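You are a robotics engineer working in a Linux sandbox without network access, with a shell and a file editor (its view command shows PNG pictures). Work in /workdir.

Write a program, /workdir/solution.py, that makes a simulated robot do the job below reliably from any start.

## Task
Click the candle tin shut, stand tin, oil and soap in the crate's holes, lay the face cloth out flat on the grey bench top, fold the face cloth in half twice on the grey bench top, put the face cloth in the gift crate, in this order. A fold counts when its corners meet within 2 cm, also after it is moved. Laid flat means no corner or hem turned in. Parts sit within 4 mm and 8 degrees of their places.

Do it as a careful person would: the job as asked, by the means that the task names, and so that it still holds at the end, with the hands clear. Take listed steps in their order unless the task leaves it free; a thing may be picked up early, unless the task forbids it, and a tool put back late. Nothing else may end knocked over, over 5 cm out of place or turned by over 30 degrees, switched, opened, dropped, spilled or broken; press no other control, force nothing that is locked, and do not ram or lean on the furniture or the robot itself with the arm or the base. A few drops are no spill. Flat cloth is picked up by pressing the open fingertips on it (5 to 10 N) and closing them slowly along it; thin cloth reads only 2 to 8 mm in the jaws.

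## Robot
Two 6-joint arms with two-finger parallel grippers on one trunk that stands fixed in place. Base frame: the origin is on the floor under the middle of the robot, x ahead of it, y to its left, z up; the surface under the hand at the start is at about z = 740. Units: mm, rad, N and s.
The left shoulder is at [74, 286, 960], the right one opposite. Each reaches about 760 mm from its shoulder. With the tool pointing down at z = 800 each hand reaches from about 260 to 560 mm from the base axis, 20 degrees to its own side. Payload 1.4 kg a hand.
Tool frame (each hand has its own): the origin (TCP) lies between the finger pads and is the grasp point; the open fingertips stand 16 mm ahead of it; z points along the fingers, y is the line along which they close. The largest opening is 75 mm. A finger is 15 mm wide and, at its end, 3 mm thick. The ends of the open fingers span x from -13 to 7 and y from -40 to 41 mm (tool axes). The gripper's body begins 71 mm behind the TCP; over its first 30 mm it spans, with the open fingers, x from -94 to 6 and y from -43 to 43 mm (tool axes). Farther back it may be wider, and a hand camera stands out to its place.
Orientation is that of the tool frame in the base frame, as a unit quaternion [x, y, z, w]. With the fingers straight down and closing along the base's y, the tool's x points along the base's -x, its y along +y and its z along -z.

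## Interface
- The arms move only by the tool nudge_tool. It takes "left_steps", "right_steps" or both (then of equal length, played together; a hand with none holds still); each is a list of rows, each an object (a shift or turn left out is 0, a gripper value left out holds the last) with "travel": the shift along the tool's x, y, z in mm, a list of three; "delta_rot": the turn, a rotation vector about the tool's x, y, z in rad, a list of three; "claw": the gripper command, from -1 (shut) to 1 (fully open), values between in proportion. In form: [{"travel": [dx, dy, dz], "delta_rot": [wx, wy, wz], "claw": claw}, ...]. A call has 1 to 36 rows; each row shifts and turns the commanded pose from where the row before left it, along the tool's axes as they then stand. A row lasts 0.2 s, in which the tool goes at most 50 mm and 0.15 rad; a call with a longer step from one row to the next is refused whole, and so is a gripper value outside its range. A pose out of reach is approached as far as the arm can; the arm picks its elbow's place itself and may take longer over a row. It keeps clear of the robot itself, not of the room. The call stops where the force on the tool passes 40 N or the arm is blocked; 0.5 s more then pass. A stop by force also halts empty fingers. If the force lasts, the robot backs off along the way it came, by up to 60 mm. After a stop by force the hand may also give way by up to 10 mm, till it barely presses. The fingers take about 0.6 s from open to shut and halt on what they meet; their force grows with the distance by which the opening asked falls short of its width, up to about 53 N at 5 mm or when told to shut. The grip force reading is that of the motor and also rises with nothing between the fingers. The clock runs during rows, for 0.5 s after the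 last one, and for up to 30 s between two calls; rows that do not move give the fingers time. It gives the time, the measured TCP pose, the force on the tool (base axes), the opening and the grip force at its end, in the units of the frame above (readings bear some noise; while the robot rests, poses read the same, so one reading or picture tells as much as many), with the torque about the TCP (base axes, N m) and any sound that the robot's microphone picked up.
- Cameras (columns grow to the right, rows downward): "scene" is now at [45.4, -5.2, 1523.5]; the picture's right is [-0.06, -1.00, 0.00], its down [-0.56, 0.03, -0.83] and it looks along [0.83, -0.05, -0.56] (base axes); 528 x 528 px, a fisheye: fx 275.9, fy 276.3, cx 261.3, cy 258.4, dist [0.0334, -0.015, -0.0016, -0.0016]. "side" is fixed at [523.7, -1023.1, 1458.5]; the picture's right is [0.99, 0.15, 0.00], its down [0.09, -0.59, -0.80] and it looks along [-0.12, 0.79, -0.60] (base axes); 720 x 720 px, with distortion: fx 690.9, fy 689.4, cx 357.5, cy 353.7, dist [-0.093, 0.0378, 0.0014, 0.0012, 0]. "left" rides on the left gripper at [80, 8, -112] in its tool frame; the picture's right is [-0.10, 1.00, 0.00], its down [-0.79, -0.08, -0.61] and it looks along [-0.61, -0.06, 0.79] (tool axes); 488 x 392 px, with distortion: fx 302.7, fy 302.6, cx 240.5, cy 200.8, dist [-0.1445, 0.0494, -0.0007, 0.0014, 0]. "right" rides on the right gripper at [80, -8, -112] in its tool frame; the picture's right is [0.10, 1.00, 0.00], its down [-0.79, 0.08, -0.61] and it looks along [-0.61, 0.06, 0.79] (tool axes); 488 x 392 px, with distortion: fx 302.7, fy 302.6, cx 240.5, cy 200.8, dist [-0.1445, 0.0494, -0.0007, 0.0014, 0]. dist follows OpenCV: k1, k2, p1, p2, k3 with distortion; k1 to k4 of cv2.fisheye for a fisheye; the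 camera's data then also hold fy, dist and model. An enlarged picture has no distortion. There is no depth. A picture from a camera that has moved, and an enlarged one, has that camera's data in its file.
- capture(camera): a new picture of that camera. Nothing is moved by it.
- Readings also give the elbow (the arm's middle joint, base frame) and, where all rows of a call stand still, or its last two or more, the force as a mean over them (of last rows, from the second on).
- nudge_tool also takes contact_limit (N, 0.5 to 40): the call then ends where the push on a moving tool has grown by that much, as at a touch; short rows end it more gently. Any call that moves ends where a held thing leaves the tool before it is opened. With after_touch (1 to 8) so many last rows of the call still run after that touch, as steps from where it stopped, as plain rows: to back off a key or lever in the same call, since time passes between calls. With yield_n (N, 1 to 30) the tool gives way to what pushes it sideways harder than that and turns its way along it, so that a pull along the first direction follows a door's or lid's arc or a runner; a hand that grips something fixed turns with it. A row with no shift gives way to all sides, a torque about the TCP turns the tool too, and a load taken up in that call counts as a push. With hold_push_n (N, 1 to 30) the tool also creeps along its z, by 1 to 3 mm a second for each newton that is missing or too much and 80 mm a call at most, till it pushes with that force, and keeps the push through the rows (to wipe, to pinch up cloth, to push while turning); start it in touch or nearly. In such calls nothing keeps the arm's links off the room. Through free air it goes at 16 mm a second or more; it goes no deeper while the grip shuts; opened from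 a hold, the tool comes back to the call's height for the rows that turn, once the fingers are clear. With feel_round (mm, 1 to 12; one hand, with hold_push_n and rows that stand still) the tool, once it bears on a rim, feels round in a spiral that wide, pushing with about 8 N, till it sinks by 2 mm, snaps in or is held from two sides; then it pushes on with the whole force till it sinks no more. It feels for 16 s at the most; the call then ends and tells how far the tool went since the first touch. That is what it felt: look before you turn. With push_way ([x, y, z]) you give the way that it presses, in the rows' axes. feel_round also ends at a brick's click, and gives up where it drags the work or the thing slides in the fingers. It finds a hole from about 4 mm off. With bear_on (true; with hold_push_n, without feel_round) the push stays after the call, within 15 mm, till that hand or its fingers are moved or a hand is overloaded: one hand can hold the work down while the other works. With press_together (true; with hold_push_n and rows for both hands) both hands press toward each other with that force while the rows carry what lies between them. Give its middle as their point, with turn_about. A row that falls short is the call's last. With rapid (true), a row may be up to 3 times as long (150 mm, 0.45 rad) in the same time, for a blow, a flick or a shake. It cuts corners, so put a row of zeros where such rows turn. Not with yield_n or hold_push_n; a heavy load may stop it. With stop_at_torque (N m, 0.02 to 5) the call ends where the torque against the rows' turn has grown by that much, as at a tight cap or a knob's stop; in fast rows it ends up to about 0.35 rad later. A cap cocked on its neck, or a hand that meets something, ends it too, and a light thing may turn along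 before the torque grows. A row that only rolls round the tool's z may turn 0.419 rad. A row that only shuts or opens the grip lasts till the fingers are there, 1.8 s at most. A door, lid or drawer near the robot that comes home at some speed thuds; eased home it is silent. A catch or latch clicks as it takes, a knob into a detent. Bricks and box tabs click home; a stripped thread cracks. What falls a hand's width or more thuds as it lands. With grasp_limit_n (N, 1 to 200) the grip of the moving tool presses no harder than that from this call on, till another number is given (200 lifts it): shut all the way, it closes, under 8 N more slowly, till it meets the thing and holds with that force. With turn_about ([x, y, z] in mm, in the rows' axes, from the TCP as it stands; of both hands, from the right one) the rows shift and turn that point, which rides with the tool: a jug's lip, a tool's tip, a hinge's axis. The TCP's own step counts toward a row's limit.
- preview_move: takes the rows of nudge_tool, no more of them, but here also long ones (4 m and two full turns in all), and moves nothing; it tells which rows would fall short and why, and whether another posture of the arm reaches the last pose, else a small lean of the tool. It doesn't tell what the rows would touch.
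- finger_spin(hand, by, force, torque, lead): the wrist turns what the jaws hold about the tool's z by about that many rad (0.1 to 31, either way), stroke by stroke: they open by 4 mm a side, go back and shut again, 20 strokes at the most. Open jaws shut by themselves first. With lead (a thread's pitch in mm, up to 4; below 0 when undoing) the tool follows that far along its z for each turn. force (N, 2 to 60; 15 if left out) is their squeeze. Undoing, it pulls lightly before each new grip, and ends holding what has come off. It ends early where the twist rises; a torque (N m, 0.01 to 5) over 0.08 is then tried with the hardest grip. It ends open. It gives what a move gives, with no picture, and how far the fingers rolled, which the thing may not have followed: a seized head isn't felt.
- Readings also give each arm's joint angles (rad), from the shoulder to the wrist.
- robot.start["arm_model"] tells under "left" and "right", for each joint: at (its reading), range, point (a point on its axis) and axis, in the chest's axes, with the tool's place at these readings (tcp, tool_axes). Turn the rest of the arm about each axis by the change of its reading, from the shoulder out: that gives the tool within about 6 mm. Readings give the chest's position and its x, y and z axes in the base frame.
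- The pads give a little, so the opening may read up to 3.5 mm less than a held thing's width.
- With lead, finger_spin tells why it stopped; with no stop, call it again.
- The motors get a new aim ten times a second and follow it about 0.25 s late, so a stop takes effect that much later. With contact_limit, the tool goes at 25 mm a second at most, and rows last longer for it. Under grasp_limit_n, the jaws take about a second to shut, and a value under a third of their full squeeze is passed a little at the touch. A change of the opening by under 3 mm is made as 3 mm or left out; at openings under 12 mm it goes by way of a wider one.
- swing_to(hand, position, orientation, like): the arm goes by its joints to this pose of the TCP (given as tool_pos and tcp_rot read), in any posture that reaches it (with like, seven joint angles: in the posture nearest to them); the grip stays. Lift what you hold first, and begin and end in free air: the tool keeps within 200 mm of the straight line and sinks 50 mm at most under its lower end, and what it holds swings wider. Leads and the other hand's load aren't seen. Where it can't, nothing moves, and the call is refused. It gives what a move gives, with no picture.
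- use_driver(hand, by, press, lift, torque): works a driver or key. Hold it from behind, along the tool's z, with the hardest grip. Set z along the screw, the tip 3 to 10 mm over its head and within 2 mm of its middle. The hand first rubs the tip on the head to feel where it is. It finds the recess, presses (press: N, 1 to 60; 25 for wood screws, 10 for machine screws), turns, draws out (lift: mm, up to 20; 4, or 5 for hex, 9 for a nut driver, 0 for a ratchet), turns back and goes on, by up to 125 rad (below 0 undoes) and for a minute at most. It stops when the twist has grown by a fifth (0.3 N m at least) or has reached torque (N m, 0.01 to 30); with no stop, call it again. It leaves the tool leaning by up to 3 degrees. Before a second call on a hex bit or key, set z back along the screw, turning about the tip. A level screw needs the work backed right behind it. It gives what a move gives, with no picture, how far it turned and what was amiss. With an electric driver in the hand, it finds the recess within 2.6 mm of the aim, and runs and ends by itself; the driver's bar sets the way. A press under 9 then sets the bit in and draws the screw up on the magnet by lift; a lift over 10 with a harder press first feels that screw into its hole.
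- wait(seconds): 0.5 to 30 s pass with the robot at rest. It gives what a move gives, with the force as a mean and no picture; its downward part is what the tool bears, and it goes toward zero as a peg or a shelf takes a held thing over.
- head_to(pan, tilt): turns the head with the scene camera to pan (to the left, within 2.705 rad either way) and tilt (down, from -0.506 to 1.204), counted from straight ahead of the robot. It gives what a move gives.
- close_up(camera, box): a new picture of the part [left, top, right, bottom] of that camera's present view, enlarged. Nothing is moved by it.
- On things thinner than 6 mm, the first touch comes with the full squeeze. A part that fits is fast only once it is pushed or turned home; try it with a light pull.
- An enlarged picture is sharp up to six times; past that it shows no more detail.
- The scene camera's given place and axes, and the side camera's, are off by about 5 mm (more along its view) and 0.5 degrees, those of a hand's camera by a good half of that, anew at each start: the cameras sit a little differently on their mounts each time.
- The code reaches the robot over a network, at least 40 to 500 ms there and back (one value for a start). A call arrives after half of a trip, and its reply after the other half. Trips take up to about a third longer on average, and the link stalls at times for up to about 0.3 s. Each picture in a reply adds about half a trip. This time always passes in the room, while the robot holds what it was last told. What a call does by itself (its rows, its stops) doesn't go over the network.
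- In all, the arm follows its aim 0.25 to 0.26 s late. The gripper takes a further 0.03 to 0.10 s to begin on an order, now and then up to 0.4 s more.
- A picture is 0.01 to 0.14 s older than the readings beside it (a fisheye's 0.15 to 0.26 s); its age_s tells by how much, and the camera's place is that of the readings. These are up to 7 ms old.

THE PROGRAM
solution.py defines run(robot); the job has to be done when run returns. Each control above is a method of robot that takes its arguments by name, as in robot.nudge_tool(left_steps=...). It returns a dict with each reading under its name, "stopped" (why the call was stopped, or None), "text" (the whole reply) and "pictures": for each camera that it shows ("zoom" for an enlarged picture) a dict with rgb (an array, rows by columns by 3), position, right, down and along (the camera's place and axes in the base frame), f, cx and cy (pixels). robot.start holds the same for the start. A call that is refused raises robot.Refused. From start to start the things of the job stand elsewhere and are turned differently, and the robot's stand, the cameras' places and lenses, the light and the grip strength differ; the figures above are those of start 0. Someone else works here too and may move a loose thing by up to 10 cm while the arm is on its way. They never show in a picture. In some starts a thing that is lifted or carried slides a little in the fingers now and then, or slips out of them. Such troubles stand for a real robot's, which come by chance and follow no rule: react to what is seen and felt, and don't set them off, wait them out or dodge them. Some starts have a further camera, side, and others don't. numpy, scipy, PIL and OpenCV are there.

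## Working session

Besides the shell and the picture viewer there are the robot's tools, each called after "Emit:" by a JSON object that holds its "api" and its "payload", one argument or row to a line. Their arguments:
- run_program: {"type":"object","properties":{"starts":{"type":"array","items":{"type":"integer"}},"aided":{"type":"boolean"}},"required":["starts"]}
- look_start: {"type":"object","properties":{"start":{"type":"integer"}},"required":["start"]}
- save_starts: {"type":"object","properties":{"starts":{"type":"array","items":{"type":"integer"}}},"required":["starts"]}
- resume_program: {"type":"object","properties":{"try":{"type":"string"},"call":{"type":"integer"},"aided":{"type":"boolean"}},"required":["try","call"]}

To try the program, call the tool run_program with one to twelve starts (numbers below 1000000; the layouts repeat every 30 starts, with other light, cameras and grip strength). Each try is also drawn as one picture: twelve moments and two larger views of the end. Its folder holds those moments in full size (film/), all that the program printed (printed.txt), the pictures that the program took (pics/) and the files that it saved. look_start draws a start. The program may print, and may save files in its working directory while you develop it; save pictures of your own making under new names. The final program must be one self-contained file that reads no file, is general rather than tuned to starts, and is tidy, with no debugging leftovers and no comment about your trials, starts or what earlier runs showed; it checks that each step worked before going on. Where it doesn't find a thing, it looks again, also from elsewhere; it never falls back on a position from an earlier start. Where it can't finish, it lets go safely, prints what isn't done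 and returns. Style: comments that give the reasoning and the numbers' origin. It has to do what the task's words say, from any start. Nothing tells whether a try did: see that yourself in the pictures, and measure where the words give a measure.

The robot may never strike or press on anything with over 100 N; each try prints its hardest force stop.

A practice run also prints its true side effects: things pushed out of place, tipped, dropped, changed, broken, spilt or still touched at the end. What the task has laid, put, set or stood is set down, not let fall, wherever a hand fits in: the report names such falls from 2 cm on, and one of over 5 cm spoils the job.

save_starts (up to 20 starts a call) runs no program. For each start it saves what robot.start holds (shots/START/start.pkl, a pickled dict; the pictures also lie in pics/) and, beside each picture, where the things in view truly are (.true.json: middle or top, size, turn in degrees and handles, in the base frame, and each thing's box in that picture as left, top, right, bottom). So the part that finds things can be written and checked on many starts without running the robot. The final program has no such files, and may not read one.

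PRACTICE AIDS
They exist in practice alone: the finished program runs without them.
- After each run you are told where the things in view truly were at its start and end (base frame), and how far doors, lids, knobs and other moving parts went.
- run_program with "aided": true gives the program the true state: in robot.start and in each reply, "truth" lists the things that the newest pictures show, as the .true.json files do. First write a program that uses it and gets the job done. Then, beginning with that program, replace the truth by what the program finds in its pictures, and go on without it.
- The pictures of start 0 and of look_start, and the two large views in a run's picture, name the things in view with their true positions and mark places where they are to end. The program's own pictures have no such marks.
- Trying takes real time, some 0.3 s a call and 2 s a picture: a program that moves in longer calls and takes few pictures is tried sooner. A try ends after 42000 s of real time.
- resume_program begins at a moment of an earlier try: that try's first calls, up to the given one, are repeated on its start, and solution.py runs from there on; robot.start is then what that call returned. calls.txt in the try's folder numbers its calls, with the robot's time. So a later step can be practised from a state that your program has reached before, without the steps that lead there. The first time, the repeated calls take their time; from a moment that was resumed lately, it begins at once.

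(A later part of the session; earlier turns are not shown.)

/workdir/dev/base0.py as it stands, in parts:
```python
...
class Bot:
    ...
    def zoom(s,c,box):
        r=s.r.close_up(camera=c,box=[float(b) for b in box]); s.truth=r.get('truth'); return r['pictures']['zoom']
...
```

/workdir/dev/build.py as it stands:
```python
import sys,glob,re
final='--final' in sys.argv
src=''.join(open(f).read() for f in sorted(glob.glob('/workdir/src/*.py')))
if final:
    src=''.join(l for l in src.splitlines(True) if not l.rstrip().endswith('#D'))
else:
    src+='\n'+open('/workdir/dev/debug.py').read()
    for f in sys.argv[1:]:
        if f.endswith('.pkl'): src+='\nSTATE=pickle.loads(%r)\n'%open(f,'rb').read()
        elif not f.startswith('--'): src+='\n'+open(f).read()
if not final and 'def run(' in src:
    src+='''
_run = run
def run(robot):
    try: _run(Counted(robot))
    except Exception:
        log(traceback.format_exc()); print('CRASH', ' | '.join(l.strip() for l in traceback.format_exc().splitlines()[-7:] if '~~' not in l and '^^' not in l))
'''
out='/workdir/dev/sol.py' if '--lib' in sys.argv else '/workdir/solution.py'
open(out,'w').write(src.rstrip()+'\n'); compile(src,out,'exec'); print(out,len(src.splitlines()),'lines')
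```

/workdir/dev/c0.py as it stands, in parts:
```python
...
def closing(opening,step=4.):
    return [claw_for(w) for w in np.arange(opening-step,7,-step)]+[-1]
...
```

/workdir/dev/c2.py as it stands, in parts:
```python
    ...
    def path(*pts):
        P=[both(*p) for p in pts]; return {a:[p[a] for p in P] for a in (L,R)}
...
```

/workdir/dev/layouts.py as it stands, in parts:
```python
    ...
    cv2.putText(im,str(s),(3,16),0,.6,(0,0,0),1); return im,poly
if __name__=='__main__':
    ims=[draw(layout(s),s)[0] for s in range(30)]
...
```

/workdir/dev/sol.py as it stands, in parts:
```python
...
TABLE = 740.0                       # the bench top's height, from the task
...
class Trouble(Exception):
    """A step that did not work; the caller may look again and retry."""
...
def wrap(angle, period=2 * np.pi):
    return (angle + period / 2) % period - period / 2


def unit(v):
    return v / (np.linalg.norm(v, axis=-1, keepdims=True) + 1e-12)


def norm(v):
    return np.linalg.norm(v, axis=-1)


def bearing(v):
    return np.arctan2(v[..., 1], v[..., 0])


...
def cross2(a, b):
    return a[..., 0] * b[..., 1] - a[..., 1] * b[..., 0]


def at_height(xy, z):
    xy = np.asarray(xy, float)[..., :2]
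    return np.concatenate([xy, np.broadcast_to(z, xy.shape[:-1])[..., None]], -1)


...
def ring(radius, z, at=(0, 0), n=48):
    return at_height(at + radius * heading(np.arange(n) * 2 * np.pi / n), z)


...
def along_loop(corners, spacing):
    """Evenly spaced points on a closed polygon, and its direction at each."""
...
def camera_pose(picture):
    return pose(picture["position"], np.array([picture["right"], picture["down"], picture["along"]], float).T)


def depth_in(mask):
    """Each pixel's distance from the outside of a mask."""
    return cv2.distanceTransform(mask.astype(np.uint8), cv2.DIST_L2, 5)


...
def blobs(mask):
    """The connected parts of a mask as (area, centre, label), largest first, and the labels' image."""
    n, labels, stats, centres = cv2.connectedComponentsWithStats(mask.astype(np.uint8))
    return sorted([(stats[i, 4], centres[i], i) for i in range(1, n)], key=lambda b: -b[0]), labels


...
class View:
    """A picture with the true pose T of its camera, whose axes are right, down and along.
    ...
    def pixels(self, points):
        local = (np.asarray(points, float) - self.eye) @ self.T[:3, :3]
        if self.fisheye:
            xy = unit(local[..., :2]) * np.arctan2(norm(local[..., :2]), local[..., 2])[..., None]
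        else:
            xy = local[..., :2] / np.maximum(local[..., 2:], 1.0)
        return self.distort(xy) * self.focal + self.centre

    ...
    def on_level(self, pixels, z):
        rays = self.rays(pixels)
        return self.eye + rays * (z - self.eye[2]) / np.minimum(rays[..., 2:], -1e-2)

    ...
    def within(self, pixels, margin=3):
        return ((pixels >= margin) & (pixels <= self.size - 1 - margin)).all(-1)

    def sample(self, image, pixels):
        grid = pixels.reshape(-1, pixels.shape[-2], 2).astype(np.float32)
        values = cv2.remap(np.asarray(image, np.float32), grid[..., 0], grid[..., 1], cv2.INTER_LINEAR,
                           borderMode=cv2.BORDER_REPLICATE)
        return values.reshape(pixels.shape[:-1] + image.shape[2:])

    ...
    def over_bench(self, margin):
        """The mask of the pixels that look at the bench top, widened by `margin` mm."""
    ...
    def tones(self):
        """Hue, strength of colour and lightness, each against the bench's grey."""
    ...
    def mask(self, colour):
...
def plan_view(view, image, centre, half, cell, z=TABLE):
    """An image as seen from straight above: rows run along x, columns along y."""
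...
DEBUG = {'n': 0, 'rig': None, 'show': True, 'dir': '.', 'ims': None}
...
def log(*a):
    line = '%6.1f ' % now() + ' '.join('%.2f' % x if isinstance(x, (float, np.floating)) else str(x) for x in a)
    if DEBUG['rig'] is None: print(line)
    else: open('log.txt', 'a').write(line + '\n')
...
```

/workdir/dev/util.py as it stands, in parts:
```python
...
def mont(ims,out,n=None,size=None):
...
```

View /workdir/dev/m1.png

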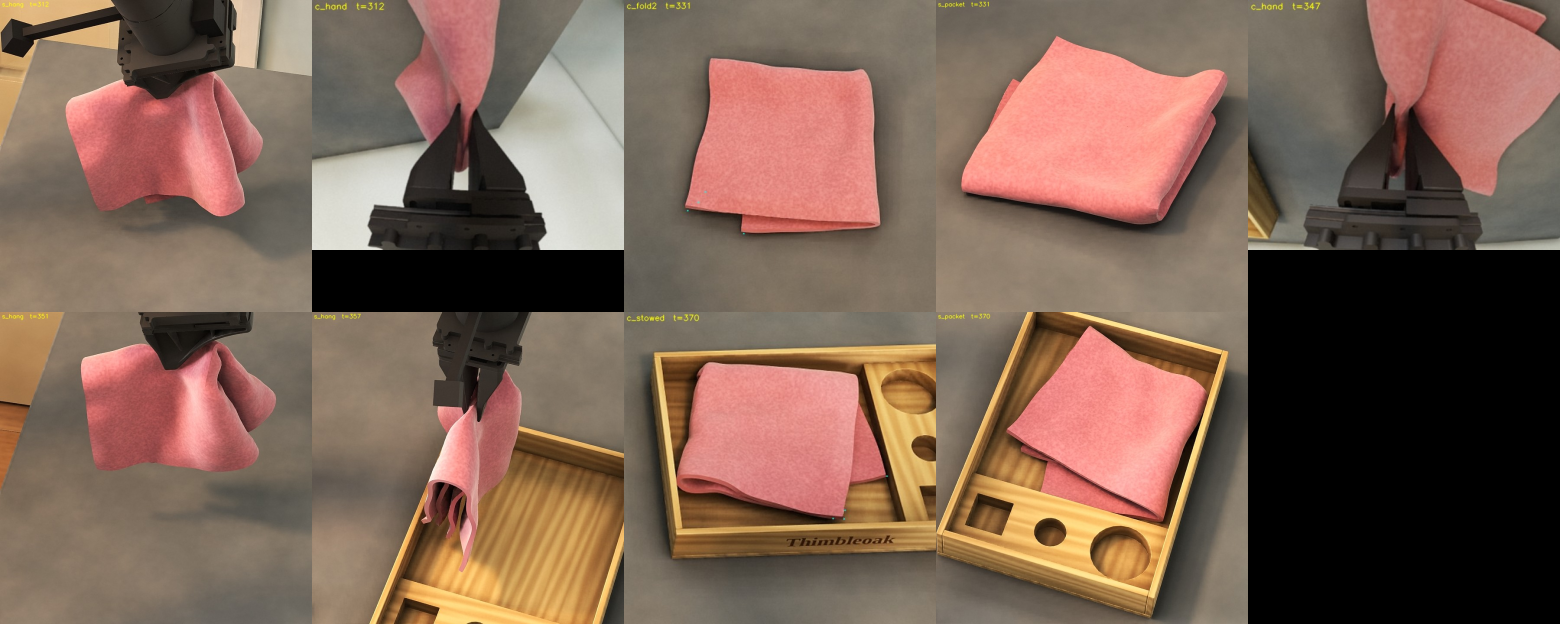

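```bash
cd /workdir
ls runs/017_start4/pics | head; cat runs/017_start4/pics/*.json | head -c 700; ls runs/017_start4
```

```text
166_zoom.json
166_zoom.png
174_side.json
174_side.png
175_zoom.json
175_zoom.png
176_right.json
176_right.png
182_zoom.json
182_zoom.png
{"position": [24.7, -10.6, 1489.7], "right": [-0.1493, -0.9888, 0.0], "down": [-0.8324, 0.1257, -0.5397], "along": [0.5336, -0.0806, -0.8419], "f": 1045.2, "cx": 420.5, "cy": 144.2, "age_s": 0.175}{"position": [620.5, -1132.7, 1996.3], "right": [0.9796, 0.2009, 0.0], "down": [0.1559, -0.7603, -0.6306], "along": [-0.1267, 0.6178, -0.7761], "f": 826.8, "cx": 357.5, "cy": 353.7, "fy": 825.1, "dist": [-0.093, 0.0378, 0.0014, 0.0012, 0], "model": "radial", "age_s": 0.03}{"position": [620.5, -1132.7, 1996.3], "right": [0.9796, 0.2009, 0.0], "down": [0.1559, -0.7603, -0.6306], "along": [-0.1267, 0.6178, -0.7761], "f": 4091.9, "cx": 192.8, "cy": 1005.0, "age_s": 0.048}{"position": [320.0, 86.4, 996.calls.txt
dbg
film
film.png
log.txt
pics
printed.txt
solution.py
state_fold2.pkl
state_start.pkl
state_stowed.pkl
```

```bash
cd /workdir && cat > src/55_cloth_sight.py <<'E'


# -------------------------------------------------------- seeing the cloth
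CLOTH = 296.0                       # the length of its side, measured lying flat
LAYER = 6.0                         # how much each layer adds to a stack's height

# A corner of the outline: its place, the directions of the two edges that leave it (the cloth lies
# anticlockwise of the first), their angle, how much it looks like a real one, and where it is on the rim.
Corner = namedtuple("Corner", "xy first second angle merit index")


def fitted_line(points):
    centre = points.mean(0)
    return centre, np.linalg.svd(points - centre, full_matrices=False)[2][0]


def crossing(a, b):
    return a[0] + a[1] * cross2(b[0] - a[0], b[1]) / (cross2(a[1], b[1]) + 1e-9)


def cloth_mask(view):
    """The cloth's pixels; they end where its colour has fallen to half."""
    pink = view.mask("pink") & view.over_bench(120)
    found, labels = blobs(cv2.morphologyEx(pink.astype(np.uint8), cv2.MORPH_OPEN, np.ones((3, 3))))
    if not found or found[0][0] < 60:
        raise Trouble("the cloth is not to be seen")
    pink, strength = labels == found[0][2], view.tones[1]
    found, labels = blobs(pink & (strength > 0.55 * np.median(strength[pink])))
    return labels == found[0][2]


class Outline:
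    """The cloth in plan. `rim` runs anticlockwise round it, a point every 2 mm."""

    def __init__(self, view, z=TABLE + LAYER / 2):
        self.view, self.mask = view, cloth_mask(view)
        contour = max(cv2.findContours(self.mask.astype(np.uint8), cv2.RETR_EXTERNAL, cv2.CHAIN_APPROX_NONE)[0],
                      key=len)[:, 0]
        self.whole = view.within(contour, 2).all()
        rim = view.on_level(gaussian_filter1d(contour.astype(float), 1, axis=0, mode="wrap"), z)[:, :2]
        twice = cross2(rim, np.roll(rim, -1, 0))
        self.area = abs(twice.sum()) / 2
        self.centre = twice @ (rim + np.roll(rim, -1, 0)) / (3 * twice.sum())
        self.rim = along_loop(rim if twice.sum() > 0 else rim[::-1], 2.0)[0]

    def along(self, first, last):
        return self.rim[np.arange(first, last + 1) % len(self.rim)]

    @cached_property
    def relief(self):
        """How fast the shade changes within the cloth (a share per mm); zero where it lies flat."""
        scale = self.view.scale(at_height(self.centre, TABLE))
        inner = (depth_in(self.mask) > 3 * scale).astype(np.float32)
        shade = np.log(self.view.tones[2] + 0.05)
        shade = cv2.GaussianBlur(shade * inner, (0, 0), 2 * scale) / (cv2.GaussianBlur(inner, (0, 0), 2 * scale) + 1e-6)
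        return np.hypot(*np.gradient(shade)) * scale * (depth_in(self.mask) > 5 * scale)

    def roughness(self, xy, radius):
        around = xy + np.concatenate([ring(r, 0, n=24)[:, :2] for r in np.arange(3, radius, 3)])
        return np.percentile(self.view.sample(self.relief, self.view.pixels(at_height(around, TABLE + LAYER))), 95)

    @cached_property
    def corners(self):
        """A real corner is pointed, has straight edges, and mostly lies flat; a fold's end is round."""
        ahead, behind = np.roll(self.rim, -11, 0) - self.rim, np.roll(self.rim, 11, 0) - self.rim
        bend = wrap(bearing(ahead) - bearing(-behind))
        peaks = (bend > 0.6) & (bend >= np.max([np.roll(bend, k) for k in range(-10, 11)], 0))
        found = []
        for i in np.nonzero(peaks)[0]:
            sides = [self.along(i + 4, i + 20), self.along(i - 20, i - 4)[::-1]]
            lines = [fitted_line(side) for side in sides]
            first, second = [way * np.sign(way @ (side[-1] - side[0])) for (_, way), side in zip(lines, sides)]
            angle, apex = (bearing(second) - bearing(first)) % (2 * np.pi), crossing(*lines)
            near = self.along(i - 6, i + 6)
            point = near[np.argmin(near @ unit(first + second))]
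            blunt = norm(apex - point) * np.sin(angle / 2)
            wavy = max(cross2(side - centre, way).std() for side, (centre, way) in zip(sides, lines))
            rough = self.roughness(point + 20 * unit(first + second), 20)
            merit = 3 - blunt / 2 - wavy - min(rough / 0.02, 1.5) - max(angle - 1.75, 0) * 4
            found.append(Corner(point + 1.5 * unit(apex - point), first, second, angle, merit, i))
            DEBUG.setdefault("feat", {})[i] = (blunt, wavy, rough)  #D
        return found
E
sed -i '/^CLOTH = 300.0/d' src/60_cloth_moves.py; python3 dev/build.py --lib
cat > dev/cv1.py <<'E'
exec(open('/workdir/dev/sol.py').read())
import json,glob,sys
from PIL import Image
sys.path.insert(0,'/workdir/dev'); from util import mont
def load(f):
    p=json.load(open(f[:-4]+'.json')); p['rgb']=np.array(Image.open(f).convert('RGB')); return p
def draw(o,size=390,half=None,extra=None):
    half=half or max(norm(o.rim-o.centre).max()+15,130); cell=2*half/size
    im,grid=plan_view(o.view,o.view.rgb,o.centre,half,cell,TABLE+3); im=np.ascontiguousarray(im[::-1,::-1]).astype(np.uint8)
    P=lambda p:tuple(np.int32((o.centre+half-np.asarray(p)[:2])[::-1]/cell))
    for p in o.rim[::2]: cv2.circle(im,P(p),0,(0,255,255))
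    for c in o.corners:
        col=(0,255,0) if c.merit>1 else (255,255,0) if c.merit>0 else (90,90,255)
        cv2.line(im,P(c.xy),P(c.xy+20*c.first),col); cv2.line(im,P(c.xy),P(c.xy+20*c.second),col)
        q=np.clip(P(c.xy-6*(c.first+c.second)),(0,10),size-45); cv2.putText(im,'%.1f %d'%(c.merit,np.degrees(c.angle)),tuple(map(int,q)),0,.38,(255,255,255),1,cv2.LINE_AA)
    if extra: extra(im,P)
    return im
if __name__=='__main__':
    pics=[pickle.load(open(f,'rb'))[1]['cloth'] for f in sorted(glob.glob('/workdir/runs/006*/e3.pkl'))]
    for r in ('013_start4','014_start4','015_start4','016_start4','017_start4'):
        Z=[load(f) for f in sorted(glob.glob(f'/workdir/runs/{r}/pics/*zoom.png'))]; Z=[p for p in Z if 1400<p['position'][2]<1600 and abs(p['position'][1])<100]
        pics+=[Z[i] for i in {'013':[0,-1],'014':[2,4],'015':[3,5,6],'016':[1,2],'017':[1]}[r[:3]]]
    ims=[]
    for p in pics:
        o=Outline(View(p,camera_pose(p))); ims.append(draw(o,312))
    mont(ims,'/workdir/dev/m1.png',5)
E
python3 dev/cv1.py
```

```text
/workdir/dev/sol.py 1208 lines
```

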